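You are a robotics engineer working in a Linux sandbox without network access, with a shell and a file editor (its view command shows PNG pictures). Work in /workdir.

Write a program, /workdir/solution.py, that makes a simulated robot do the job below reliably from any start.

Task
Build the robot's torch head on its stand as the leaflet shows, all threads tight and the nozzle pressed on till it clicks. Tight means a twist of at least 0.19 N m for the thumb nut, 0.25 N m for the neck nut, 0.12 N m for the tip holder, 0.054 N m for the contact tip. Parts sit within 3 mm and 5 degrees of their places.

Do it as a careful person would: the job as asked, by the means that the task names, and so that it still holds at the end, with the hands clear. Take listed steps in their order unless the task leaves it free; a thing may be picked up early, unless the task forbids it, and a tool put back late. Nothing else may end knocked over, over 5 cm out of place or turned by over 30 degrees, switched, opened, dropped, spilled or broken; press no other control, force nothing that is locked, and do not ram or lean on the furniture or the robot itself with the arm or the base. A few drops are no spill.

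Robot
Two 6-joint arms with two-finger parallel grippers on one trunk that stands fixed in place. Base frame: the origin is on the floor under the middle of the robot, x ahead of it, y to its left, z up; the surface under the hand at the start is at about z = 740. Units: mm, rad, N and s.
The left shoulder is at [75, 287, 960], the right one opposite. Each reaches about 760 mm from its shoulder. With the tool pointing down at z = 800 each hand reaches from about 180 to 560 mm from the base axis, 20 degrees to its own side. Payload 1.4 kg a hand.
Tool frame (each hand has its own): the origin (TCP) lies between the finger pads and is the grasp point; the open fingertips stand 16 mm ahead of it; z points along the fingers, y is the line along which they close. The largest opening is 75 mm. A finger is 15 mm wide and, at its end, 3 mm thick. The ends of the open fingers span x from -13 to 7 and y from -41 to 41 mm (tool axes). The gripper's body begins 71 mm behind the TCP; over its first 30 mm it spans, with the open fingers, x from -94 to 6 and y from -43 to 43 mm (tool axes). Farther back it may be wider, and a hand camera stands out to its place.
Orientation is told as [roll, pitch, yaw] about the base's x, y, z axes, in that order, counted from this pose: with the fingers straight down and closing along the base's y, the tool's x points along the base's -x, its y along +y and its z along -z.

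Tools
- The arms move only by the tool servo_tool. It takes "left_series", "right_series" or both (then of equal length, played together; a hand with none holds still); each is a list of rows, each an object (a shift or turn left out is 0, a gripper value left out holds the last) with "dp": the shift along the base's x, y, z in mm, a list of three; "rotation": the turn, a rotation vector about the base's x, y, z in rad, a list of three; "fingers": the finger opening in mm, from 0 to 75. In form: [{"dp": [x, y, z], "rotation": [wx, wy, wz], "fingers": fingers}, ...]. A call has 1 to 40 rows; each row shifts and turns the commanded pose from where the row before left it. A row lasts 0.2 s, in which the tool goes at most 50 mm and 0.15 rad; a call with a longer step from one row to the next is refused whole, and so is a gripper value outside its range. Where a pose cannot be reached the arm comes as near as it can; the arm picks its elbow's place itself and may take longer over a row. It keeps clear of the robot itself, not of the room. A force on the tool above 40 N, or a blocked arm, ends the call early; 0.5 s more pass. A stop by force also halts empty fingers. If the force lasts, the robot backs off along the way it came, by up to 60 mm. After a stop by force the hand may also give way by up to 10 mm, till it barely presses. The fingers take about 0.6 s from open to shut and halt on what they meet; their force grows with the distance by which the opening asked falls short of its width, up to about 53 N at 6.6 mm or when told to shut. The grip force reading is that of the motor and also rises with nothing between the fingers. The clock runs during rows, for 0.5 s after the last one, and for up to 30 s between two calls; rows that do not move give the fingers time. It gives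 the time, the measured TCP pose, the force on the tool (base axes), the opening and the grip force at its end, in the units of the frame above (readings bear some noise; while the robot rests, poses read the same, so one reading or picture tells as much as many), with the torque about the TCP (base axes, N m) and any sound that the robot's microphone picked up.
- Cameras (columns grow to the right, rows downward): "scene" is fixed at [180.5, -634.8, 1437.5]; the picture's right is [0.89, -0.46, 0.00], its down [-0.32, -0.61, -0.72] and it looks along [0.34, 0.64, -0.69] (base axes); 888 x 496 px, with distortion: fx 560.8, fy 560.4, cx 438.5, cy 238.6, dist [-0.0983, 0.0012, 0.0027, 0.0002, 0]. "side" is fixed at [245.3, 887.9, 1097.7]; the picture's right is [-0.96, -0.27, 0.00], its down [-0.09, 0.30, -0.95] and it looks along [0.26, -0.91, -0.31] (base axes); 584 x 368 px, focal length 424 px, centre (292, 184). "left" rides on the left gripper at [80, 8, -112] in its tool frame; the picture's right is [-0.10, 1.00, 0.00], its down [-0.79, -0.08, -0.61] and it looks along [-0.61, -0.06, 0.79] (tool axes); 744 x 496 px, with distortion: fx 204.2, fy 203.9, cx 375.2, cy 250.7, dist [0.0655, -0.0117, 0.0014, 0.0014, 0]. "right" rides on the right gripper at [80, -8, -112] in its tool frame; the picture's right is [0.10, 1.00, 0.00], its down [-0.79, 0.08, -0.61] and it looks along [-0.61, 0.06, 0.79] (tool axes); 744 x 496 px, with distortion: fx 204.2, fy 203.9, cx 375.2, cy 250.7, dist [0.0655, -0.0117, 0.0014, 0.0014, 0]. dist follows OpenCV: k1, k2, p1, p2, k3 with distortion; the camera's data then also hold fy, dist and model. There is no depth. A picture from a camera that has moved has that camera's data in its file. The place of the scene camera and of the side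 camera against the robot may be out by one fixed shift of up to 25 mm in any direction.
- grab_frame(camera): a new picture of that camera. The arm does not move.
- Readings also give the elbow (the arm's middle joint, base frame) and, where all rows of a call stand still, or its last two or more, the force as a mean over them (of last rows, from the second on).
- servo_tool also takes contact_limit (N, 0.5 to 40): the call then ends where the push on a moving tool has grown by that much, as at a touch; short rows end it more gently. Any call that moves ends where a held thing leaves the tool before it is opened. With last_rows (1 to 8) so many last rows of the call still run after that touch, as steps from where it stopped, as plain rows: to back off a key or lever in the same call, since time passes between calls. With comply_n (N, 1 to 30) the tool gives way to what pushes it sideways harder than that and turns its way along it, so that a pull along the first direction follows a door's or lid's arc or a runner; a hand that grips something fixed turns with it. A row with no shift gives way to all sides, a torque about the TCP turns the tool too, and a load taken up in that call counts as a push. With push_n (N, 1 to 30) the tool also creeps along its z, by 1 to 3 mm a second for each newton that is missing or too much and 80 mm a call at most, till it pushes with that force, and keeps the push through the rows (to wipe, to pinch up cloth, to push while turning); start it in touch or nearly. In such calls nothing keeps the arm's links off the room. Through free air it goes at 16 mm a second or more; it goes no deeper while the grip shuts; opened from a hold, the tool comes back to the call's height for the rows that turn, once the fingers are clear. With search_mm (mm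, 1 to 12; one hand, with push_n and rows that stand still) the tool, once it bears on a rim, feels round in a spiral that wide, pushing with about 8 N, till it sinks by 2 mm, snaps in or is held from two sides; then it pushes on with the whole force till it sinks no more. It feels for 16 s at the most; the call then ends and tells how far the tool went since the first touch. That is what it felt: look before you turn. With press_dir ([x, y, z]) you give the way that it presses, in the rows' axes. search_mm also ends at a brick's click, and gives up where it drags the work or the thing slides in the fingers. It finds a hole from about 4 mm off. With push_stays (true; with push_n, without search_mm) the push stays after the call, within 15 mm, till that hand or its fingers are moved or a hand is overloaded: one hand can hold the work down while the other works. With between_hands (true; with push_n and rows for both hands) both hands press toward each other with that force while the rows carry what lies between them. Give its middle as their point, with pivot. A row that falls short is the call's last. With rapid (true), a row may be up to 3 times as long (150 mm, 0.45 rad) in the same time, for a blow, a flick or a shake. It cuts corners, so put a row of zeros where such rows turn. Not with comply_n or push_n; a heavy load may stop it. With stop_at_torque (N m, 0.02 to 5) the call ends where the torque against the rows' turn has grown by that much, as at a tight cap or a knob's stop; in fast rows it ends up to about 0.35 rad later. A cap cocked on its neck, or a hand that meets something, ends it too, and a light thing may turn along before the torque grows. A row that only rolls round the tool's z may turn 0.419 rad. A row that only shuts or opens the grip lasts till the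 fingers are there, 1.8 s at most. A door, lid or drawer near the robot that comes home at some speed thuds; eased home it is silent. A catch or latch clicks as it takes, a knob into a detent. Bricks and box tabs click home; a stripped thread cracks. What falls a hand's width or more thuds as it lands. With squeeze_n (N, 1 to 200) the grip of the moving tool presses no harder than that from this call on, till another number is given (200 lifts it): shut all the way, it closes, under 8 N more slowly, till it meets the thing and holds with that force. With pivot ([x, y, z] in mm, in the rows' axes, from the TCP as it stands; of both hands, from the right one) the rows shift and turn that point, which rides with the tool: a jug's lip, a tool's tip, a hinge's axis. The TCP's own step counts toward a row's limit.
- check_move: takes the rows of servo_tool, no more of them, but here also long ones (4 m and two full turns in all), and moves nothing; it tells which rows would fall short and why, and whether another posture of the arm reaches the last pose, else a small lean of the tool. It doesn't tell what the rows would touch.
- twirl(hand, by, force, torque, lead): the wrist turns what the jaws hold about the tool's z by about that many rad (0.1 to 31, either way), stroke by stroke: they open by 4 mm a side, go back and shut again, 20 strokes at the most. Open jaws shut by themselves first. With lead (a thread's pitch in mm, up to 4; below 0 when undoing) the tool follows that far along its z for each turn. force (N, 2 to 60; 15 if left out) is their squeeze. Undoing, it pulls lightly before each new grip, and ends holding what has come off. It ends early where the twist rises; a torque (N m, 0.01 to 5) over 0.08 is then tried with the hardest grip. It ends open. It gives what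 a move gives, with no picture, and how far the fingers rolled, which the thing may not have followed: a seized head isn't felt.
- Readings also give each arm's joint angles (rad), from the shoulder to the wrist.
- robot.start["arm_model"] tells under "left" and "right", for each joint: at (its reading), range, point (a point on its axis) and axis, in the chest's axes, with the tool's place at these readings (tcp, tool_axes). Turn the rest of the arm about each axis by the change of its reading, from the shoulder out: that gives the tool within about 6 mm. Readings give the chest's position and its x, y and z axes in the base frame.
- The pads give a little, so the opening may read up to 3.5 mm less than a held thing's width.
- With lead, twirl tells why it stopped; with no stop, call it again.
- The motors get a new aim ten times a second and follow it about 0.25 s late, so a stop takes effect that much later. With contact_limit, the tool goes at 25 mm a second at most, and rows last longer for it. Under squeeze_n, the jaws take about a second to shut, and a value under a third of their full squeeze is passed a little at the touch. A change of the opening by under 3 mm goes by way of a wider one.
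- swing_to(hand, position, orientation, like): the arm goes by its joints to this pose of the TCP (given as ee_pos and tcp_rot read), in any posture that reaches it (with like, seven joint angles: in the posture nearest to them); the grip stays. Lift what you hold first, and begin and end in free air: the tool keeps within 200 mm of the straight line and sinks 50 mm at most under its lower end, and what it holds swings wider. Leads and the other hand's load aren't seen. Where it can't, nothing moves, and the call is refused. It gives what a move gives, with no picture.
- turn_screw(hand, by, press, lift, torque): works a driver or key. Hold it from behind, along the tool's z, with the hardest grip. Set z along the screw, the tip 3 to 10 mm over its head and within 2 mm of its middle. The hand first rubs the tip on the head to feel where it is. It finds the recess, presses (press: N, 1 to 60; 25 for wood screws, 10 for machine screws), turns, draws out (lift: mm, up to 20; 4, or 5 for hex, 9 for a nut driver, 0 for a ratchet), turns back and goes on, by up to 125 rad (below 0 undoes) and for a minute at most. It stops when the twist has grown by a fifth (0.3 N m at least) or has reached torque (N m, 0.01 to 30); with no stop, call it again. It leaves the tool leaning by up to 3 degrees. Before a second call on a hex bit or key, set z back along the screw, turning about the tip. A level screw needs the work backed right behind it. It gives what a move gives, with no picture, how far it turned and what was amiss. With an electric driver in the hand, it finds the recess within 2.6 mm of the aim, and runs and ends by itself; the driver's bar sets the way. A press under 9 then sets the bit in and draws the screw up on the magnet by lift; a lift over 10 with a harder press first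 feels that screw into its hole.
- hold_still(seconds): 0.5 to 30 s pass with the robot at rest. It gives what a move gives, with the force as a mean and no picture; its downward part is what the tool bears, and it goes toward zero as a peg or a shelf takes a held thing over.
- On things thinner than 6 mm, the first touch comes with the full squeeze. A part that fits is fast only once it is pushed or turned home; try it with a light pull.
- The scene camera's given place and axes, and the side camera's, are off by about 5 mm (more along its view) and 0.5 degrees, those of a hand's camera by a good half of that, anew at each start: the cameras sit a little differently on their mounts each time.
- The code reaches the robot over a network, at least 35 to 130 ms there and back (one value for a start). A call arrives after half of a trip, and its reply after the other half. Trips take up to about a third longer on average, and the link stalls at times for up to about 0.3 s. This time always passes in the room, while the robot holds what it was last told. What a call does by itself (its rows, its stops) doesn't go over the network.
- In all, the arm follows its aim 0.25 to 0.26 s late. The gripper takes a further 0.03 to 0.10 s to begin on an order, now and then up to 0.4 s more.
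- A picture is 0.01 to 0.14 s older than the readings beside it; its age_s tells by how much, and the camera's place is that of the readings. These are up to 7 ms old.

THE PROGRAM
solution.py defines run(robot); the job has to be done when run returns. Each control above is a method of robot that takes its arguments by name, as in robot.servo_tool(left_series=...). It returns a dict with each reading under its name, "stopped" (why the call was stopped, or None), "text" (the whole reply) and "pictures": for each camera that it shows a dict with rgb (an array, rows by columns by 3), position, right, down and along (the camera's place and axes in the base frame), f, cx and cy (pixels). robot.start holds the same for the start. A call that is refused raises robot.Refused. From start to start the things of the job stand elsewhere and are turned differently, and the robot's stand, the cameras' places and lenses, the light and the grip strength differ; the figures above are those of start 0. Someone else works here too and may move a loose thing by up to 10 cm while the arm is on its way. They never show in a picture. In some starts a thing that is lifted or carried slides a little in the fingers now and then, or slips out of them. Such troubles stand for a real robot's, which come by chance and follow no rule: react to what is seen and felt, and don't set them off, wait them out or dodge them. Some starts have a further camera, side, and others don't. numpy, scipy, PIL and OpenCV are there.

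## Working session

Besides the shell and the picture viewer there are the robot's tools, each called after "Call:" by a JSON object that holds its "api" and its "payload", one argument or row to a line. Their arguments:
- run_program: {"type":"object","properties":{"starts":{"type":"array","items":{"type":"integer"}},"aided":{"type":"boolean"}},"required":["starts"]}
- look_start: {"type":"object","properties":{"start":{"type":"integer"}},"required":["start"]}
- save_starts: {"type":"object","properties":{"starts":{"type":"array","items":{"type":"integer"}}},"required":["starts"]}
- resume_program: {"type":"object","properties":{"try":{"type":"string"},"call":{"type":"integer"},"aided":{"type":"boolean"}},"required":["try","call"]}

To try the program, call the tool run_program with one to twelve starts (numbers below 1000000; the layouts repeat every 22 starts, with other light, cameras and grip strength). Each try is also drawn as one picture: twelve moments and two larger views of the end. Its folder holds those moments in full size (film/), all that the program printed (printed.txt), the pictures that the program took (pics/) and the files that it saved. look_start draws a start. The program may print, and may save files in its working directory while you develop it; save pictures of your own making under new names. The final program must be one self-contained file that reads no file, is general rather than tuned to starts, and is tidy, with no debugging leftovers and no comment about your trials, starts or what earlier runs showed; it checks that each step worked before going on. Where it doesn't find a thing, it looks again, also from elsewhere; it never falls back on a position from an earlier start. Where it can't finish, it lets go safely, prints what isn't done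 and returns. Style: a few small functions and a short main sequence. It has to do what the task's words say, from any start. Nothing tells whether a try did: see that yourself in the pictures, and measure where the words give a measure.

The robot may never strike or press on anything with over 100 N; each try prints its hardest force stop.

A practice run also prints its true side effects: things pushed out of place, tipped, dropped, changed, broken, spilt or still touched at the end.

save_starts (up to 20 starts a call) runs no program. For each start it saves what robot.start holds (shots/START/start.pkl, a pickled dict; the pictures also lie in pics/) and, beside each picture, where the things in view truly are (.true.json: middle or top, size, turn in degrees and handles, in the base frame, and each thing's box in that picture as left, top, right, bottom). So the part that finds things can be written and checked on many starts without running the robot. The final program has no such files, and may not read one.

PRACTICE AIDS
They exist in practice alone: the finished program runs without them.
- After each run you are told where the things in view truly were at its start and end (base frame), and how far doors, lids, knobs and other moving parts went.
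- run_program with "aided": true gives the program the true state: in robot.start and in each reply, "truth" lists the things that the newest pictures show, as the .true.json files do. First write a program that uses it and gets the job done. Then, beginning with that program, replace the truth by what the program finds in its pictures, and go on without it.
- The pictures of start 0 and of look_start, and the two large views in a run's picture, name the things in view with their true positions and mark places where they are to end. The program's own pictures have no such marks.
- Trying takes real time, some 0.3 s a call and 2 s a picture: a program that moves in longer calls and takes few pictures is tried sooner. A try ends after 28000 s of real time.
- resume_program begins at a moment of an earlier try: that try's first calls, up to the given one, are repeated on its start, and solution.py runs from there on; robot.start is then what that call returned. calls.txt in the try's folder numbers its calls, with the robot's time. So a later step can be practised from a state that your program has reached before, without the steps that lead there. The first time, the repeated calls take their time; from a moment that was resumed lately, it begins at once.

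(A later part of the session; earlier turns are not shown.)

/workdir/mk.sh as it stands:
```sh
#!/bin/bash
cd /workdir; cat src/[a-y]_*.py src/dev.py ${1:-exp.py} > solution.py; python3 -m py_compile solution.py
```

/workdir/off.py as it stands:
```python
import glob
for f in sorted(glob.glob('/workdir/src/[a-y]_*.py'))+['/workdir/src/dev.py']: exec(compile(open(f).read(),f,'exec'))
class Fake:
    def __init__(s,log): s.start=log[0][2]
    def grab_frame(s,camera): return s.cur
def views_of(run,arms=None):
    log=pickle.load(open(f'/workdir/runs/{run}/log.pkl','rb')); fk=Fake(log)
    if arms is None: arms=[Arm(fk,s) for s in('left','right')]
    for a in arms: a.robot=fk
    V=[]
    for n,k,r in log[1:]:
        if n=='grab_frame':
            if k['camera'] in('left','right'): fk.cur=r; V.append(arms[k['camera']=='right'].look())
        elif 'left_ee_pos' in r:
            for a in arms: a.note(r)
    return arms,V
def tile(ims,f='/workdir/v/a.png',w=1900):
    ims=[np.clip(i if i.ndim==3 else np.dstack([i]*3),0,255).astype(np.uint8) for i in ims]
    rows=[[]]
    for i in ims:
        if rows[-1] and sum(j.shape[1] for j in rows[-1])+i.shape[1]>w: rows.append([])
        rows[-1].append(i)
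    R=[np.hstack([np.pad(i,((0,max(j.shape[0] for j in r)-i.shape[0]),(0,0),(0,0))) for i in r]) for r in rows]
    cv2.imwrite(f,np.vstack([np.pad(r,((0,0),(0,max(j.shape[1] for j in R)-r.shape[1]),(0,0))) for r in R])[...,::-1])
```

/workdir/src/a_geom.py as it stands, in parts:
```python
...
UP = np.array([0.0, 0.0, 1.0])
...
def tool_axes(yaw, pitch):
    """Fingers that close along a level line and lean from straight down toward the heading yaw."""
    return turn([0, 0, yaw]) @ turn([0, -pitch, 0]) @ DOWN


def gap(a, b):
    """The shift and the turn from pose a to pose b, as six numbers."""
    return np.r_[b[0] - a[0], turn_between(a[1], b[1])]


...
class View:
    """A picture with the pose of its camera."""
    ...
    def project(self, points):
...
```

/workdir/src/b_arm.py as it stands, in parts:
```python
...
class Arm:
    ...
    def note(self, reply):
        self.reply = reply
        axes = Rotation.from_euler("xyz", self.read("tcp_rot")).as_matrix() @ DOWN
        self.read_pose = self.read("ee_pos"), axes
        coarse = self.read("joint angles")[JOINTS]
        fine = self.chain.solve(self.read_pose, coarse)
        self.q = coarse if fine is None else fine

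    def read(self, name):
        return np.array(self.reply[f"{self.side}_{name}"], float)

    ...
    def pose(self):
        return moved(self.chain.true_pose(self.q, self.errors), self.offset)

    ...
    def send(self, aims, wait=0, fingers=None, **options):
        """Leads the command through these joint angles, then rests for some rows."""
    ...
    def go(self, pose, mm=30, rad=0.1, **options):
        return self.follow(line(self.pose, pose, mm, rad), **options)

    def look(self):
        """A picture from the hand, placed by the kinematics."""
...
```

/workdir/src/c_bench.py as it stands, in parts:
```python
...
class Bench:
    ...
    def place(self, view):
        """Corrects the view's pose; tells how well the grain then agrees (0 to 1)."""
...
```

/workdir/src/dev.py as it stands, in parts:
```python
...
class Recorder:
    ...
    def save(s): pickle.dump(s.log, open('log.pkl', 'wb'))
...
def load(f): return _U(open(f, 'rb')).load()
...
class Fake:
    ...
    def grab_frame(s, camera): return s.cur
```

View /workdir/start0/pics/000_scene.png

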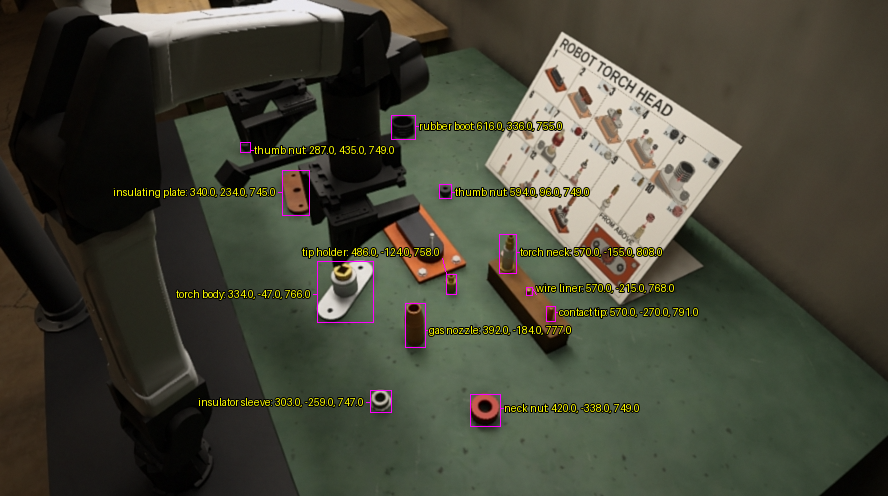

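```bash
cd /workdir && cat > t7.py <<'E'
exec(open('off.py').read())
out=pickle.load(open('runs/008_start2/out.pkl','rb'))
for i,(P,t,k,lp,ag,aim,q) in enumerate(out):
    a=gap(P,t); b=gap(k,t); c=gap(lp,k)
    print(i,f'{ag:.2f}','vis-target',a[:3],np.degrees(a[3:]),'| vis-kin',b[:3],np.degrees(b[3:]),'| pic-read',c[:3],np.degrees(c[3:]))
E
python3 t7.py; python3 -c "
import json
d=json.load(open('/workdir/shots/0/pics/000_scene.true.json')) if False else None
" ; ls shots/0 shots/0/pics; cat shots/0/pics/*scene.true.json | head -c 3500
```

```text
0 0.86 vis-target [-0.57 -1.31 -1.17] [0.09 0.32 0.12] | vis-kin [-1.17 -0.66 -0.56] [-0.02 -0.09 -0.1 ] | pic-read [-0.39  0.35 -0.1 ] [ 0.03 -0.01  0.02]
1 0.85 vis-target [-0.35 -1.46 -0.9 ] [0.09 0.3  0.13] | vis-kin [-1.07 -0.79 -0.57] [-0.   -0.08 -0.09] | pic-read [-0.47  0.43 -0.02] [ 0.01 -0.04  0.02]
2 0.85 vis-target [ 0.25 -0.55 -0.85] [0.13 0.27 0.13] | vis-kin [-1.1  -0.53 -0.72] [-0.   -0.1  -0.11] | pic-read [-0.35 -0.23 -0.14] [-0.03 -0.01 -0.04]
3 0.85 vis-target [ 0.15 -0.53 -0.88] [0.13 0.26 0.14] | vis-kin [-0.81  0.01 -0.73] [-0.   -0.1  -0.03] | pic-read [-0.43 -0.24 -0.14] [-0.03 -0.01 -0.1 ]
4 0.85 vis-target [ 0.21 -0.75 -2.51] [0.24 0.46 0.14] | vis-kin [-0.51  0.48 -1.28] [ 0.01 -0.06  0.04] | pic-read [-0.25  0.12  0.15] [-0.01 -0.   -0.05]
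5 0.85 vis-target [ 0.1  -0.66 -2.51] [0.23 0.44 0.13] | vis-kin [-0.52  0.48 -1.28] [-0.   -0.07  0.04] | pic-read [-0.35  0.21  0.15] [-0.01 -0.   -0.06]
6 0.85 vis-target [ 0.03 -0.66 -2.44] [0.23 0.44 0.13] | vis-kin [-0.49  0.48 -1.21] [-0.   -0.08  0.04] | pic-read [-0.35  0.21  0.05] [-0.01 -0.   -0.06]
7 0.85 vis-target [ 0.01 -0.69 -2.4 ] [0.23 0.44 0.14] | vis-kin [-0.51  0.45 -1.27] [ 0.   -0.07  0.04] | pic-read [-0.35  0.21  0.16] [-0.01 -0.01 -0.06]
8 0.85 vis-target [ 0.22 -1.22 -1.34] [0.17 0.33 0.14] | vis-kin [-0.52  0.18 -0.94] [-0.   -0.08  0.01] | pic-read [-0.72  0.02 -0.29] [ 0.02  0.04 -0.02]
9 0.85 vis-target [ 0.15 -1.14 -1.32] [0.17 0.32 0.13] | vis-kin [-0.59  0.26 -0.92] [-0.01 -0.09  0.01] | pic-read [-0.62  0.02 -0.29] [ 0.02  0.04 -0.03]
10 0.85 vis-target [ 0.03 -1.11 -1.32] [0.16 0.31 0.13] | vis-kin [-0.6   0.2  -0.92] [-0.02 -0.1   0.01] | pic-read [-0.62  0.11 -0.29] [ 0.02  0.04 -0.03]
11 0.84 vis-target [ 0.   -1.12 -1.23] [0.16 0.31 0.14] | vis-kin [-0.63  0.2  -0.82] [-0.01 -0.1   0.02] | pic-read [-0.63  0.01 -0.39] [ 0.02  0.04 -0.03]
12 0.84 vis-target [-0.42 -1.05 -1.97] [0.16 0.32 0.13] | vis-kin [-0.51  0.3  -0.85] [-0.02 -0.09  0.01] | pic-read [-0.72  0.01 -0.29] [ 0.02  0.04 -0.03]
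13 0.85 vis-target [-0.46 -1.04 -1.9 ] [0.16 0.31 0.13] | vis-kin [-0.55  0.22 -0.8 ] [-0.01 -0.09  0.01] | pic-read [-0.62  0.1  -0.27] [ 0.01  0.03 -0.04]
14 0.85 vis-target [-0.33 -0.99 -1.75] [0.16 0.32 0.13] | vis-kin [-1.07 -0.61 -1.09] [-0.   -0.08 -0.1 ] | pic-read [-0.29 -0.02 -0.24] [ 0.    0.02 -0.05]
15 0.85 vis-target [-0.32 -0.93 -1.71] [0.14 0.3  0.13] | vis-kin [-1.07 -0.55 -1.07] [-0.01 -0.08 -0.1 ] | pic-read [-0.28 -0.02 -0.22] [-0.    0.02 -0.04]
16 0.84 vis-target [ 0.22 -0.34 -1.48] [0.2  0.39 0.13] | vis-kin [-0.7  -0.13 -0.9 ] [ 0.   -0.06 -0.02] | pic-read [-0.41  0.09 -0.08] [0.01 0.03 0.01]
17 0.85 vis-target [ 0.12 -0.33 -1.46] [0.2  0.38 0.14] | vis-kin [-0.7  -0.11 -0.97] [-0.   -0.07 -0.02] | pic-read [-0.42 -0.01 -0.08] [0.01 0.02 0.  ]
18 0.85 vis-target [ 0.12 -0.26 -1.38] [0.2  0.39 0.13] | vis-kin [-0.7  -0.14 -0.89] [-0.   -0.06 -0.02] | pic-read [-0.42  0.09 -0.08] [ 0.01  0.03 -0.  ]
19 0.84 vis-target [ 0.06 -0.21 -1.31] [0.19 0.38 0.13] | vis-kin [-0.66 -0.09 -0.83] [-0.   -0.06 -0.02] | pic-read [-0.41  0.08 -0.07] [ 0.01  0.02 -0.  ]
20 0.85 vis-target [-0.77 -0.3  -0.7 ] [0.19 0.37 0.13] | vis-kin [-0.94 -0.39 -0.56] [-0.01 -0.08 -0.06] | pic-read [-0.37  0.05 -0.08] [ 0.01  0.03 -0.08]
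21 0.85 vis-target [-0.7  -0.37 -0.57] [0.16 0.31 0.13] | vis-kin [-0.71  0.17 -0.59] [-0.02 -0.11  0.  ] | pic-read [-0.42  0.04 -0.11] [-0.   -0.   -0.02]
22 0.85 vis-target [-0.5  -0.41 -0.34] [0.15 0.3  0.13] | vis-kin [-0.63  0.14 -0.53] [-0.02 -0.09 -0.  ] | pic-read [-0.5   0.12 -0.14] [ 0.01  0.02 -0.02]
23 0.84 vis-target [-0.46 -0.53 -0.25] [0.16 0.3  0.13] | vis-kin [-0.69  0.03 -0.56] [-0.01 -0.09  0.  ] | pic-read [-0.4   0.11 -0.03] [ 0.    0.02 -0.02]
24 0.85 vis-target [-0.34  0.67 -1.7 ] [0.26 0.5  0.12] | vis-kin [-0.06  0.83 -0.84] [-0.02 -0.05  0.04] | pic-read [-0.69  0.03 -0.27] [ 0.03  0.03 -0.07]
25 0.84 vis-target [-0.43  0.56 -1.67] [0.28 0.5  0.13] | vis-kin [-0.06  0.72 -0.81] [-0.   -0.04  0.05] | pic-read [-0.7   0.02 -0.27] [ 0.03  0.03 -0.07]
26 0.84 vis-target [-0.61  0.71 -1.89] [0.29 0.53 0.12] | vis-kin [-0.13  0.63 -0.74] [-0.   -0.05  0.02] | pic-read [-0.71 -0.03 -0.16] [-0.01 -0.03 -0.05]
27 0.84 vis-target [-0.7   0.77 -1.87] [0.27 0.51 0.12] | vis-kin [-0.44  0.54 -0.61] [-0.03 -0.08  0.  ] | pic-read [-0.59  0.02 -0.17] [-0.   -0.03 -0.03]
28 0.85 vis-target [-0.15 -1.18 -3.21] [0.27 0.51 0.12] | vis-kin [-0.77 -0.53 -1.17] [ 0.01 -0.04 -0.1 ] | pic-read [-0.62  0.17  0.05] [ 0.02  0.03 -0.05]
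29 0.85 vis-target [-0.11 -1.13 -3.07] [0.25 0.48 0.12] | vis-kin [-0.84 -0.46 -1.18] [-0.   -0.05 -0.1 ] | pic-read [-0.51  0.16 -0.  ] [ 0.01  0.01 -0.05]
30 0.85 vis-target [-0.7  -0.81 -2.83] [0.25 0.48 0.13] | vis-kin [-0.82 -0.45 -1.1 ] [-0.01 -0.07 -0.09] | pic-read [-0.53  0.26  0.26] [ 0.02  0.03 -0.05]
31 0.85 vis-target [-0.63 -0.83 -2.82] [0.26 0.49 0.13] | vis-kin [-0.75 -0.47 -1.08] [ 0.   -0.05 -0.09] | pic-read [-0.53  0.26  0.26] [ 0.02  0.03 -0.05]
32 0.85 vis-target [ 1.74  0.91 -2.05] [0.14 0.49 0.3 ] | vis-kin [-0.02  1.31 -1.  ] [-0.06 -0.06  0.09] | pic-read [-0.34  0.21 -0.2 ] [ 0.05 -0.01  0.01]
33 0.84 vis-target [-0.98  1.52 -3.16] [0.29 0.44 0.2 ] | vis-kin [ 0.19  1.27 -1.05] [-0.07  0.01  0.1 ] | pic-read [-0.47  0.15 -0.07] [ 0.01 -0.01 -0.09]
34 0.84 vis-target [ 0.46  0.46 -0.95] [0.14 0.11 0.17] | vis-kin [-0.44  0.09 -0.65] [-0.01 -0.09  0.06] | pic-read [-0.37  0.36  0.23] [ 0.01 -0.05  0.04]
35 0.85 vis-target [ 0.2   0.61 -1.18] [0.15 0.13 0.16] | vis-kin [-0.46  0.15 -0.97] [-0.02 -0.07  0.02] | pic-read [-0.32  0.35  0.21] [ 0.04 -0.05 -0.04]
36 0.84 vis-target [ 0.55  0.5  -1.77] [0.17 0.16 0.16] | vis-kin [ 0.19  1.17 -1.01] [-0.04 -0.07  0.09] | pic-read [-0.44  0.35 -0.01] [ 0.07 -0.01  0.01]
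37 0.85 vis-target [ 0.49  0.5  -1.78] [0.17 0.17 0.15] | vis-kin [ 0.22  1.07 -1.01] [-0.04 -0.07  0.08] | pic-read [-0.44  0.45 -0.01] [ 0.07 -0.01  0.  ]
38 0.85 vis-target [ 0.38  0.55 -1.76] [0.16 0.16 0.14] | vis-kin [ 0.12  1.12 -0.99] [-0.04 -0.08  0.07] | pic-read [-0.44  0.35 -0.02] [ 0.07 -0.01  0.  ]
39 0.85 vis-target [ 0.41  0.55 -1.77] [0.17 0.16 0.14] | vis-kin [ 0.14  1.12 -1.  ] [-0.04 -0.07  0.07] | pic-read [-0.44  0.35 -0.02] [ 0.07 -0.01  0.  ]
shots/0:
pics
start.pkl

shots/0/pics:
000_left.json
000_left.png
000_left.true.json
000_right.json
000_right.png
000_right.true.json
000_scene.json
000_scene.png
000_scene.true.json
000_side.json
000_side.png
000_side.true.json
{"time_s": 0.0, "things": [{"name": "insulating plate", "centre": [340.0, 234.0, 745.0], "size": [131.0, 47.0, 10.0], "yaw": 81.0, "tilt": 0, "foot_top_z": [740.0, 750.0], "box": [282, 170, 309, 215]}, {"name": "torch body", "centre": [334.0, -47.0, 766.0], "size": [131.0, 47.0, 52.0], "yaw": -141.0, "tilt": 0, "foot_top_z": [740.0, 792.0], "box": [317, 261, 373, 322]}, {"name": "rubber boot", "centre": [616.0, 336.0, 755.0], "size": [51.0, 51.0, 30.0], "yaw": 130.0, "tilt": 0, "foot_top_z": [740.0, 770.0], "box": [391, 115, 415, 139]}, {"name": "torch neck", "centre": [570.0, -155.0, 808.0], "size": [24.0, 24.0, 88.0], "yaw": -90.0, "tilt": 0, "foot_top_z": [764.0, 852.0], "box": [499, 234, 516, 273]}, {"name": "wire liner", "centre": [570.0, -215.0, 768.0], "size": [9.0, 9.0, 48.0], "yaw": -90.0, "tilt": 0, "foot_top_z": [744.0, 792.0], "box": [526, 287, 532, 295]}, {"name": "insulator sleeve", "centre": [303.0, -259.0, 747.0], "size": [29.0, 29.0, 14.0], "yaw": -19.0, "tilt": 0, "foot_top_z": [740.0, 754.0], "box": [370, 390, 391, 412]}, {"name": "gas diffuser", "centre": [607.0, -104.0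, 746.0], "size": [20.0, 20.0, 12.0], "yaw": -173.0, "tilt": 0, "foot_top_z": [740.0, 751.0]}, {"name": "thumb nut", "centre": [594.0, 96.0, 749.0], "size": [24.0, 24.0, 18.0], "yaw": 169.0, "tilt": 0, "foot_top_z": [740.0, 758.0], "box": [439, 184, 451, 198]}, {"name": "thumb nut", "centre": [287.0, 435.0, 749.0], "size": [24.0, 24.0, 18.0], "yaw": -5.0, "tilt": 0, "foot_top_z": [740.0, 758.0], "box": [240, 142, 250, 152]}, {"name": "neck nut", "centre": [420.0, -338.0, 749.0], "size": [38.0, 38.0, 19.0], "yaw": -171.0, "tilt": 0, "foot_top_z": [740.0, 759.0], "box": [470, 394, 500, 426]}, {"name": "tip holder", "centre": [486.0, -124.0, 758.0], "size": [17.0, 17.0, 36.0], "yaw": 170.0, "tilt": 0, "foot_top_z": [740.0, 776.0], "box": [446, 274, 456, 294]}, {"name": "contact tip", "centre": [570.0, -270.0, 791.0], "size": [10.0, 10.0, 31.0], "yaw": -90.0, "tilt": 0, "foot_top_z": [775.0, 806.0], "box": [546, 306, 555, 321]}, {"name": "gas nozzle", "centre": [392.0, -184.0, 777.0], "size": [29.0, 29.0, 74.0], "yaw": -43.0, "tilt": 0, "foot_top_z": [740.0, 814.0], "box": [405, 303, 425, 347]}]}
```

```bash
cd /workdir && python3 - <<'E'
import json
for s in (2,):
    d=json.load(open(f'shots/{s}/pics/000_scene.true.json'))
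    for t in d['things']: print(t['name'],t['centre'],t['yaw'])
E
cat > exp.py <<'E'
def run(robot):
    robot=Recorder(robot)
    arms,V,B=load('/tmp/cal2.pkl')
    for a in arms: a.robot=robot; a.note(robot.start); a.aim=a.q
    L,R=arms
    try:
        L.go((np.array([400.,100,900]),tool_axes(0,0.0)))
        for p,yaw,pitch in (([400,-80,870],1.57,1.0),([380,-20,850],1.2,1.1),([480,-20,880],1.9,0.9),([330,0,860],0.9,0.9)):
            try:
                R.go((np.array(p,float),tool_axes(yaw,pitch)))
                for f in (75,20): L.send([],4,fingers=f); R.look()
            except Trouble as e: print(e)
        L.look()
        R.go((np.array([260.,-480,980]),tool_axes(-0.5,0)))
    finally: robot.save()
E
./mk.sh
```

```text
insulating plate [276.0, 270.0, 745.0] 108.0
torch body [542.0, 234.0, 766.0] 31.0
rubber boot [641.0, 386.0, 755.0] 47.0
torch neck [570.0, -105.0, 808.0] -90.0
wire liner [570.0, -165.0, 768.0] -90.0
insulator sleeve [421.0, -171.0, 747.0] -28.0
gas diffuser [563.0, 102.0, 746.0] -148.0
thumb nut [582.0, 495.0, 749.0] -35.0
thumb nut [391.0, 100.0, 749.0] 23.0
neck nut [493.0, -252.0, 749.0] 111.0
tip holder [492.0, -79.0, 758.0] 58.0
contact tip [570.0, -220.0, 791.0] -90.0
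gas nozzle [368.0, -26.0, 777.0] 160.0
```

Call:
{"api": "resume_program", "payload": {
  "try": "007_start2",
  "call": 44
}}

```text
start 2: the program ran to its end; ended at 117 s after 23 calls; force stops 0; side effects: none; picture: runs/009_start2/film.png
truly, at the start (base frame, mm): insulating plate middle [276.0, 270.0, 745.0], turned 108.0 degrees; torch body middle [542.0, 234.0, 766.0], turned 31.0 degrees; rubber boot middle [641.0, 386.0, 755.0], turned 47.0 degrees; torch neck middle [570.0, -105.0, 808.0], turned -90.0 degrees; wire liner middle [570.0, -165.0, 768.0], turned -90.0 degrees; insulator sleeve middle [421.0, -171.0, 747.0], turned -28.0 degrees; gas diffuser middle [563.0, 102.0, 746.0], turned -148.0 degrees; thumb nut middle [582.0, 495.0, 749.0], turned -35.0 degrees; thumb nut middle [391.0, 100.0, 749.0], turned 23.0 degrees; neck nut middle [493.0, -252.0, 749.0], turned 111.0 degrees; tip holder middle [492.0, -79.0, 758.0], turned 58.0 degrees; contact tip middle [570.0, -220.0, 791.0], turned -90.0 degrees; gas nozzle middle [368.0, -26.0, 777.0], turned 160.0 degrees
truly, at the end (base frame, mm): insulating plate middle [276.0, 270.0, 745.0], turned 108.0 degrees; torch body middle [542.0, 234.0, 766.0], turned 31.0 degrees; rubber boot middle [641.0, 386.0, 755.0], turned 47.0 degrees; torch neck middle [570.0, -105.0, 808.0], turned -90.0 degrees; wire liner middle [570.0, -165.0, 768.0], turned -90.0 degrees; insulator sleeve middle [421.0, -171.0, 747.0], turned -28.0 degrees; gas diffuser middle [563.0, 102.0, 746.0], turned -148.0 degrees; thumb nut middle [582.0, 495.0, 749.0], turned -35.0 degrees; thumb nut middle [391.0, 100.0, 749.0], turned 23.0 degrees; neck nut middle [493.0, -252.0, 749.0],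 turned 111.0 degrees; tip holder middle [492.0, -79.0, 758.0], turned 58.0 degrees; contact tip middle [570.0, -220.0, 791.0], turned -90.0 degrees; gas nozzle middle [368.0, -26.0, 777.0], turned 160.0 degrees; leaflet middle [806.0, 17.0, 873.0], turned -86.0 degrees
```

```bash
cd /workdir && cat > t7.py <<'E'
exec(open('off.py').read())
arms,V,B=load('/tmp/cal2.pkl')
arms,V=views_of('009_start2',arms)
print(len(V))
tile([255*(v.rgb[::-1,::-1]/255).clip(0,1)**0.5 for v in V[:6]],w=1500)
E
python3 t7.py; cat runs/009_start2/printed.txt
```

```text
9
```

View /workdir/v/a.png

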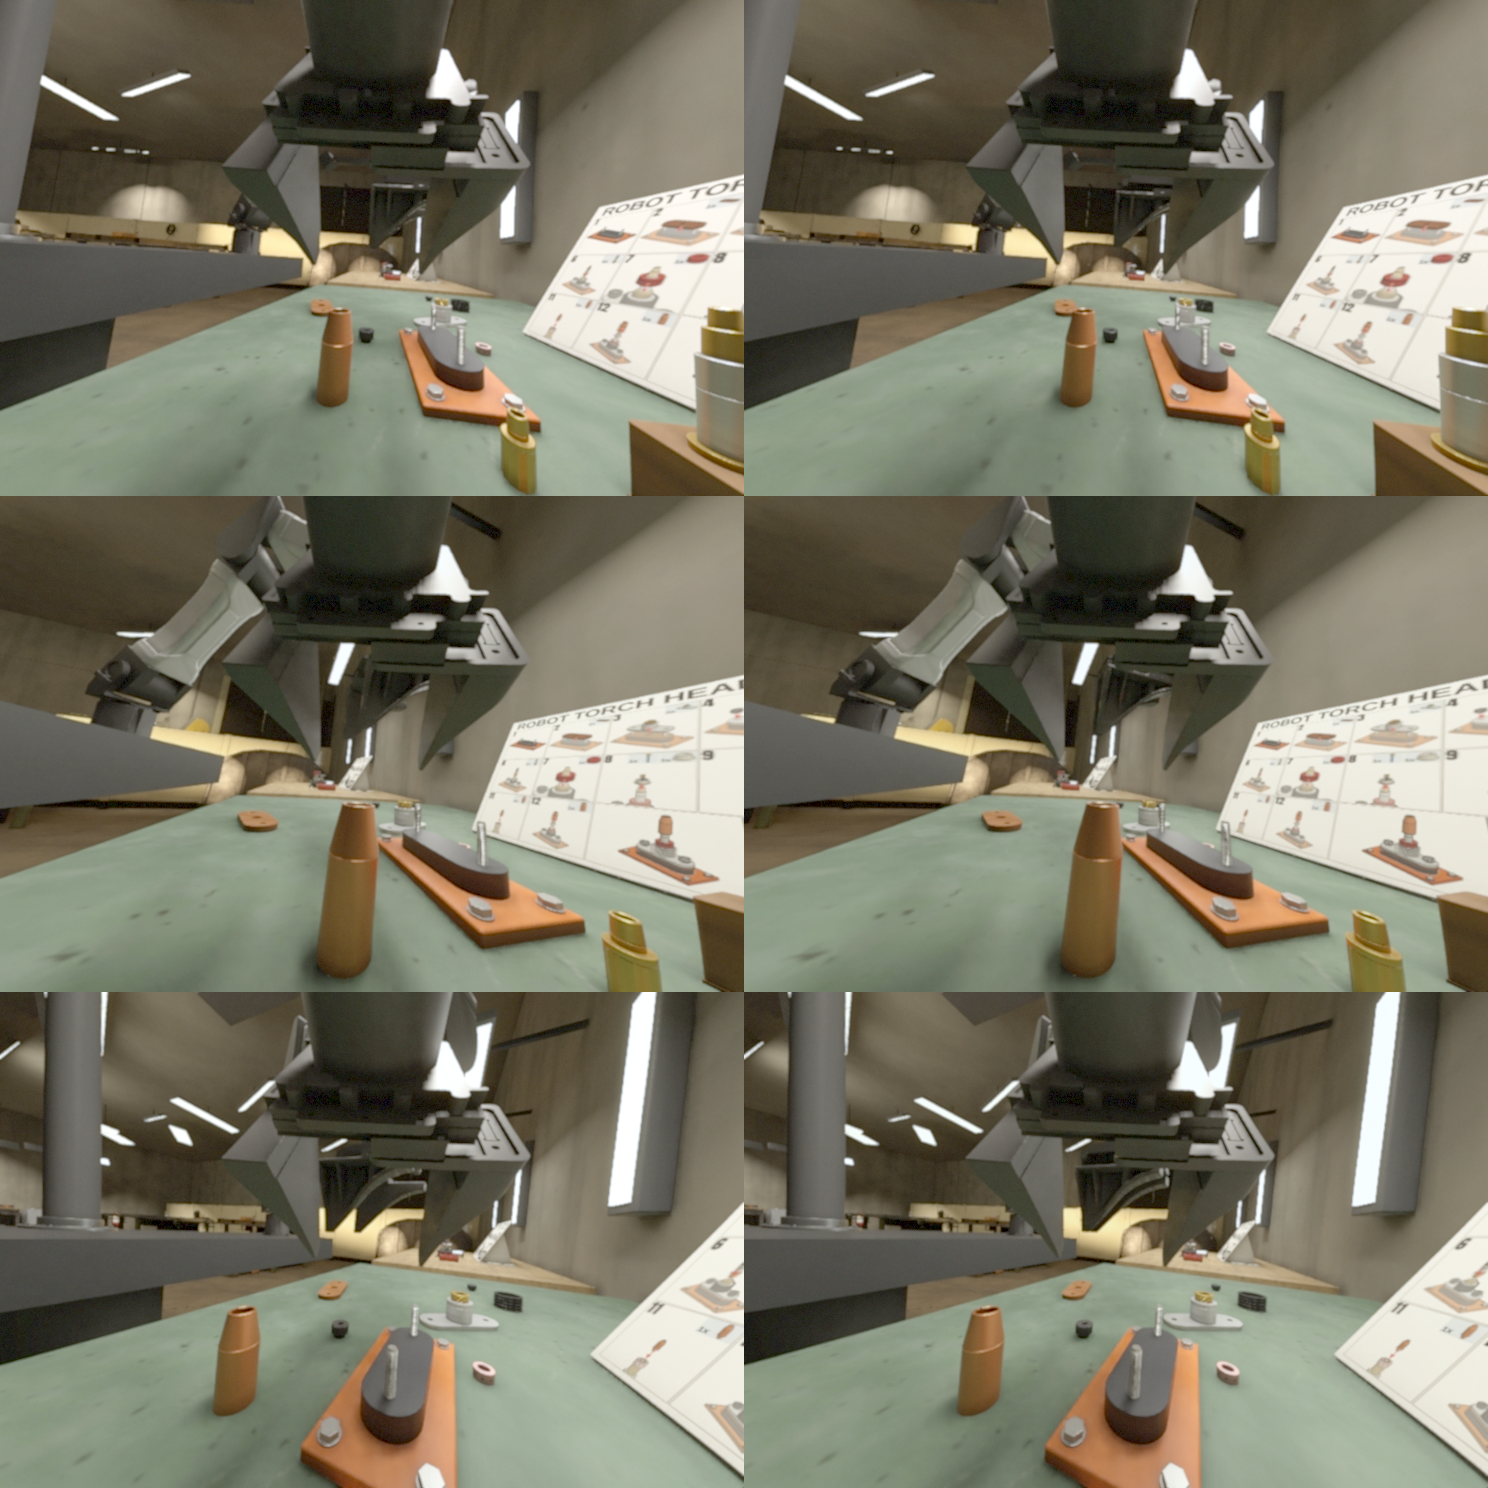

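```bash
cd /workdir && cat > exp.py <<'E'
def run(robot):
    robot=Recorder(robot)
    arms,V,B=load('/tmp/cal2.pkl')
    for a in arms: a.robot=robot; a.note(robot.start); a.aim=a.q
    L,R=arms
    try:
        for p,yaw,pitch in (([400,-330,930],-0.47,0.3),([400,-330,930],-0.47,0.9),([400,-330,930],1.0,0.5),([400,-330,930],-1.6,0.5)):
            try:
                R.go((np.array(p,float),tool_axes(yaw,pitch)))
                for f in (75,20): R.send([],4,fingers=f); robot.grab_frame(camera='scene')
            except Trouble as e: print(e)
        R.go((np.array([330.,-100,800]),tool_axes(0.0,0.0)))
        R.send([],4,fingers=40)
        for p,yaw,pitch in (([330,60,900],-1.57,0.6),([420,50,900],-1.8,0.6),([290,40,920],-1.2,0.4)):
            try:
                L.go((np.array(p,float),tool_axes(yaw,pitch))); L.look()
            except Trouble as e: print(e)
    finally: robot.save()
E
./mk.sh
```

```text
(no output)
```

Call:
{"api": "resume_program", "payload": {
  "try": "007_start2",
  "call": 44
}}

```text
start 2: the program ran to its end; ended at 128 s after 28 calls; force stops 0; side effects: none; picture: runs/010_start2/film.png
truly, at the start (base frame, mm): insulating plate middle [276.0, 270.0, 745.0], turned 108.0 degrees; torch body middle [542.0, 234.0, 766.0], turned 31.0 degrees; rubber boot middle [641.0, 386.0, 755.0], turned 47.0 degrees; torch neck middle [570.0, -105.0, 808.0], turned -90.0 degrees; wire liner middle [570.0, -165.0, 768.0], turned -90.0 degrees; insulator sleeve middle [421.0, -171.0, 747.0], turned -28.0 degrees; gas diffuser middle [563.0, 102.0, 746.0], turned -148.0 degrees; thumb nut middle [582.0, 495.0, 749.0], turned -35.0 degrees; thumb nut middle [391.0, 100.0, 749.0], turned 23.0 degrees; neck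 nut middle [493.0, -252.0, 749.0], turned 111.0 degrees; tip holder middle [492.0, -79.0, 758.0], turned 58.0 degrees; contact tip middle [570.0, -220.0, 791.0], turned -90.0 degrees; gas nozzle middle [368.0, -26.0, 777.0], turned 160.0 degrees
truly, at the end (base frame, mm): insulating plate middle [276.0, 270.0, 745.0], turned 108.0 degrees; torch body middle [542.0, 234.0, 766.0], turned 31.0 degrees; rubber boot middle [641.0, 386.0, 755.0], turned 47.0 degrees; torch neck middle [570.0, -105.0, 808.0], turned -90.0 degrees; insulator sleeve middle [421.0, -171.0, 747.0], turned -28.0 degrees; gas diffuser middle [563.0, 102.0, 746.0], turned -148.0 degrees; thumb nut middle [582.0, 495.0, 749.0], turned -35.0 degrees; thumb nut middle [391.0, 100.0, 749.0], turned 23.0 degrees; neck nut middle [493.0, -252.0, 749.0], turned 111.0 degrees; tip holder middle [492.0, -79.0, 758.0], turned 58.0 degrees; contact tip middle [570.0, -220.0, 791.0], turned -90.0 degrees; gas nozzle middle [368.0, -26.0, 777.0], turned 160.0 degrees
```

```bash
cd /workdir && cat runs/010_start2/printed.txt; cat > t7.py <<'E'
exec(open('off.py').read())
log=pickle.load(open('runs/010_start2/log.pkl','rb'))
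ims=[]
for n,k,r in log[1:]:
    if n=='grab_frame' and k['camera']=='scene':
        v=View(r['pictures']['scene']); c=v.project(np.array([[400.,-330,930]]))[0].astype(int)
        im=v.rgb[max(c[1]-200,0):c[1]+40,c[0]-170:c[0]+110]
        ims.append(cv2.resize(255*(im/255)**0.5,None,fx=1.7,fy=1.7,interpolation=cv2.INTER_CUBIC))
arms,V,B=load('/tmp/cal2.pkl')
arms,V=views_of('010_start2',arms)
tile(ims+[255*(v.rgb[::-1,::-1]/255).clip(0,1)[200:,50:-60]**0.5 for v in V[:6]],w=1910)
E
python3 t7.py
```

```text
(no output)
```

View /workdir/v/a.png

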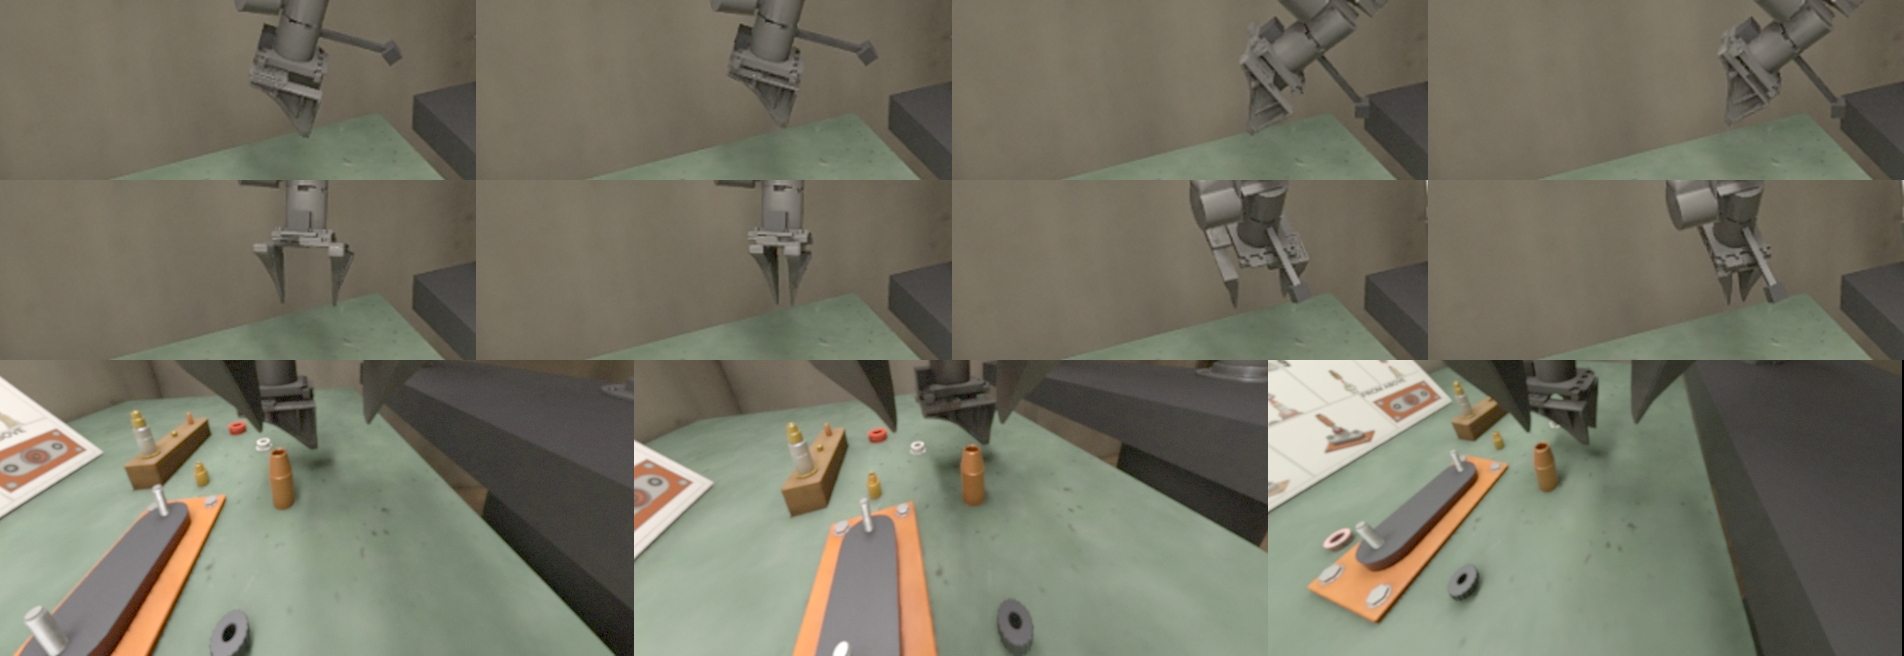

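```bash
cd /workdir && cat >> off.py <<'E'
def grid(v,o,e1,e2,r1,r2,S=8,gam=0.6,step=5):
    u,w=np.meshgrid(np.arange(r1[0],r1[1],1/S),np.arange(r2[1],r2[0],-1/S))
    m=v.project(np.array(o,float)+u[...,None]*np.array(e1)+w[...,None]*np.array(e2)).astype(np.float32)
    im=cv2.remap((255*(v.rgb/255).clip(0,1)**gam).astype(np.uint8),m[...,0],m[...,1],cv2.INTER_LANCZOS4)
    for a in range(int(np.ceil(r1[0]/step))*step,int(r1[1]),step):
        for b in range(int(np.ceil(r2[0]/step))*step,int(r2[1]),step):
            big=a%(2*step)==0 and b%(2*step)==0
            cv2.circle(im,(int((a-r1[0])*S),int((r2[1]-b)*S)),1,(0,255,255) if big else (255,0,255),-1)
            if a==int(np.ceil(r1[0]/step))*step and b%(2*step)==0: cv2.putText(im,str(b),(0,int((r2[1]-b)*S)),0,0.4,(255,255,255),1)
            if b==int(np.ceil(r2[0]/step))*step and a%(2*step)==0: cv2.putText(im,str(a),(int((a-r1[0])*S)-8,im.shape[0]-3),0,0.35,(255,255,255),1)
    return im
def side(v,xy,r1,r2,**k):
    d=np.r_[xy,0]-v.pose[0]; e=np.array([d[1],-d[0],0])/np.hypot(d[0],d[1]); return grid(v,np.r_[xy,0],e,UP,r1,r2,**k)
def top(v,o,r,**k): return grid(v,o,[0,-1.,0],[1.,0,0],(-r[0],r[0]),(-r[1],r[1]),**k)
E
cat > t7.py <<'E'
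exec(open('off.py').read())
log=pickle.load(open('runs/010_start2/log.pkl','rb'))
arms,V,B=load('/tmp/cal2.pkl'); R=arms[1]
ims=[];i=0
for n,k,r in log[1:]:
    if n=='servo_tool': R.note(r)
    if n=='grab_frame' and k['camera']=='scene':
        v=View(r['pictures']['scene']); p,T=R.pose; v.rgb*=1.5
        if i==0: ims.append(grid(v,p+T@[0,37,0]*np.sign(T[:,1]@(v.pose[0]-p)),T[:,0],-T[:,2],(-120,130),(-40,210),S=3,step=10))
        if i in(4,5): ims.append(grid(v,p+T@[-20,0,0],T[:,1],-T[:,2],(-95,95),(-40,210),S=3,step=10))
        i+=1
arms,V=views_of('010_start2',arms)
for v in V: print(B.place(v))
ims+=[side(V[0],[490,97],(-30,30),(735,820)),side(V[1],[490,3],(-30,30),(735,820)),side(V[2],[490,97],(-30,30),(735,820))]
tile(ims,w=1910)
E
python3 t7.py
```

```text
0.73983663
0.73948544
0.7729316
```

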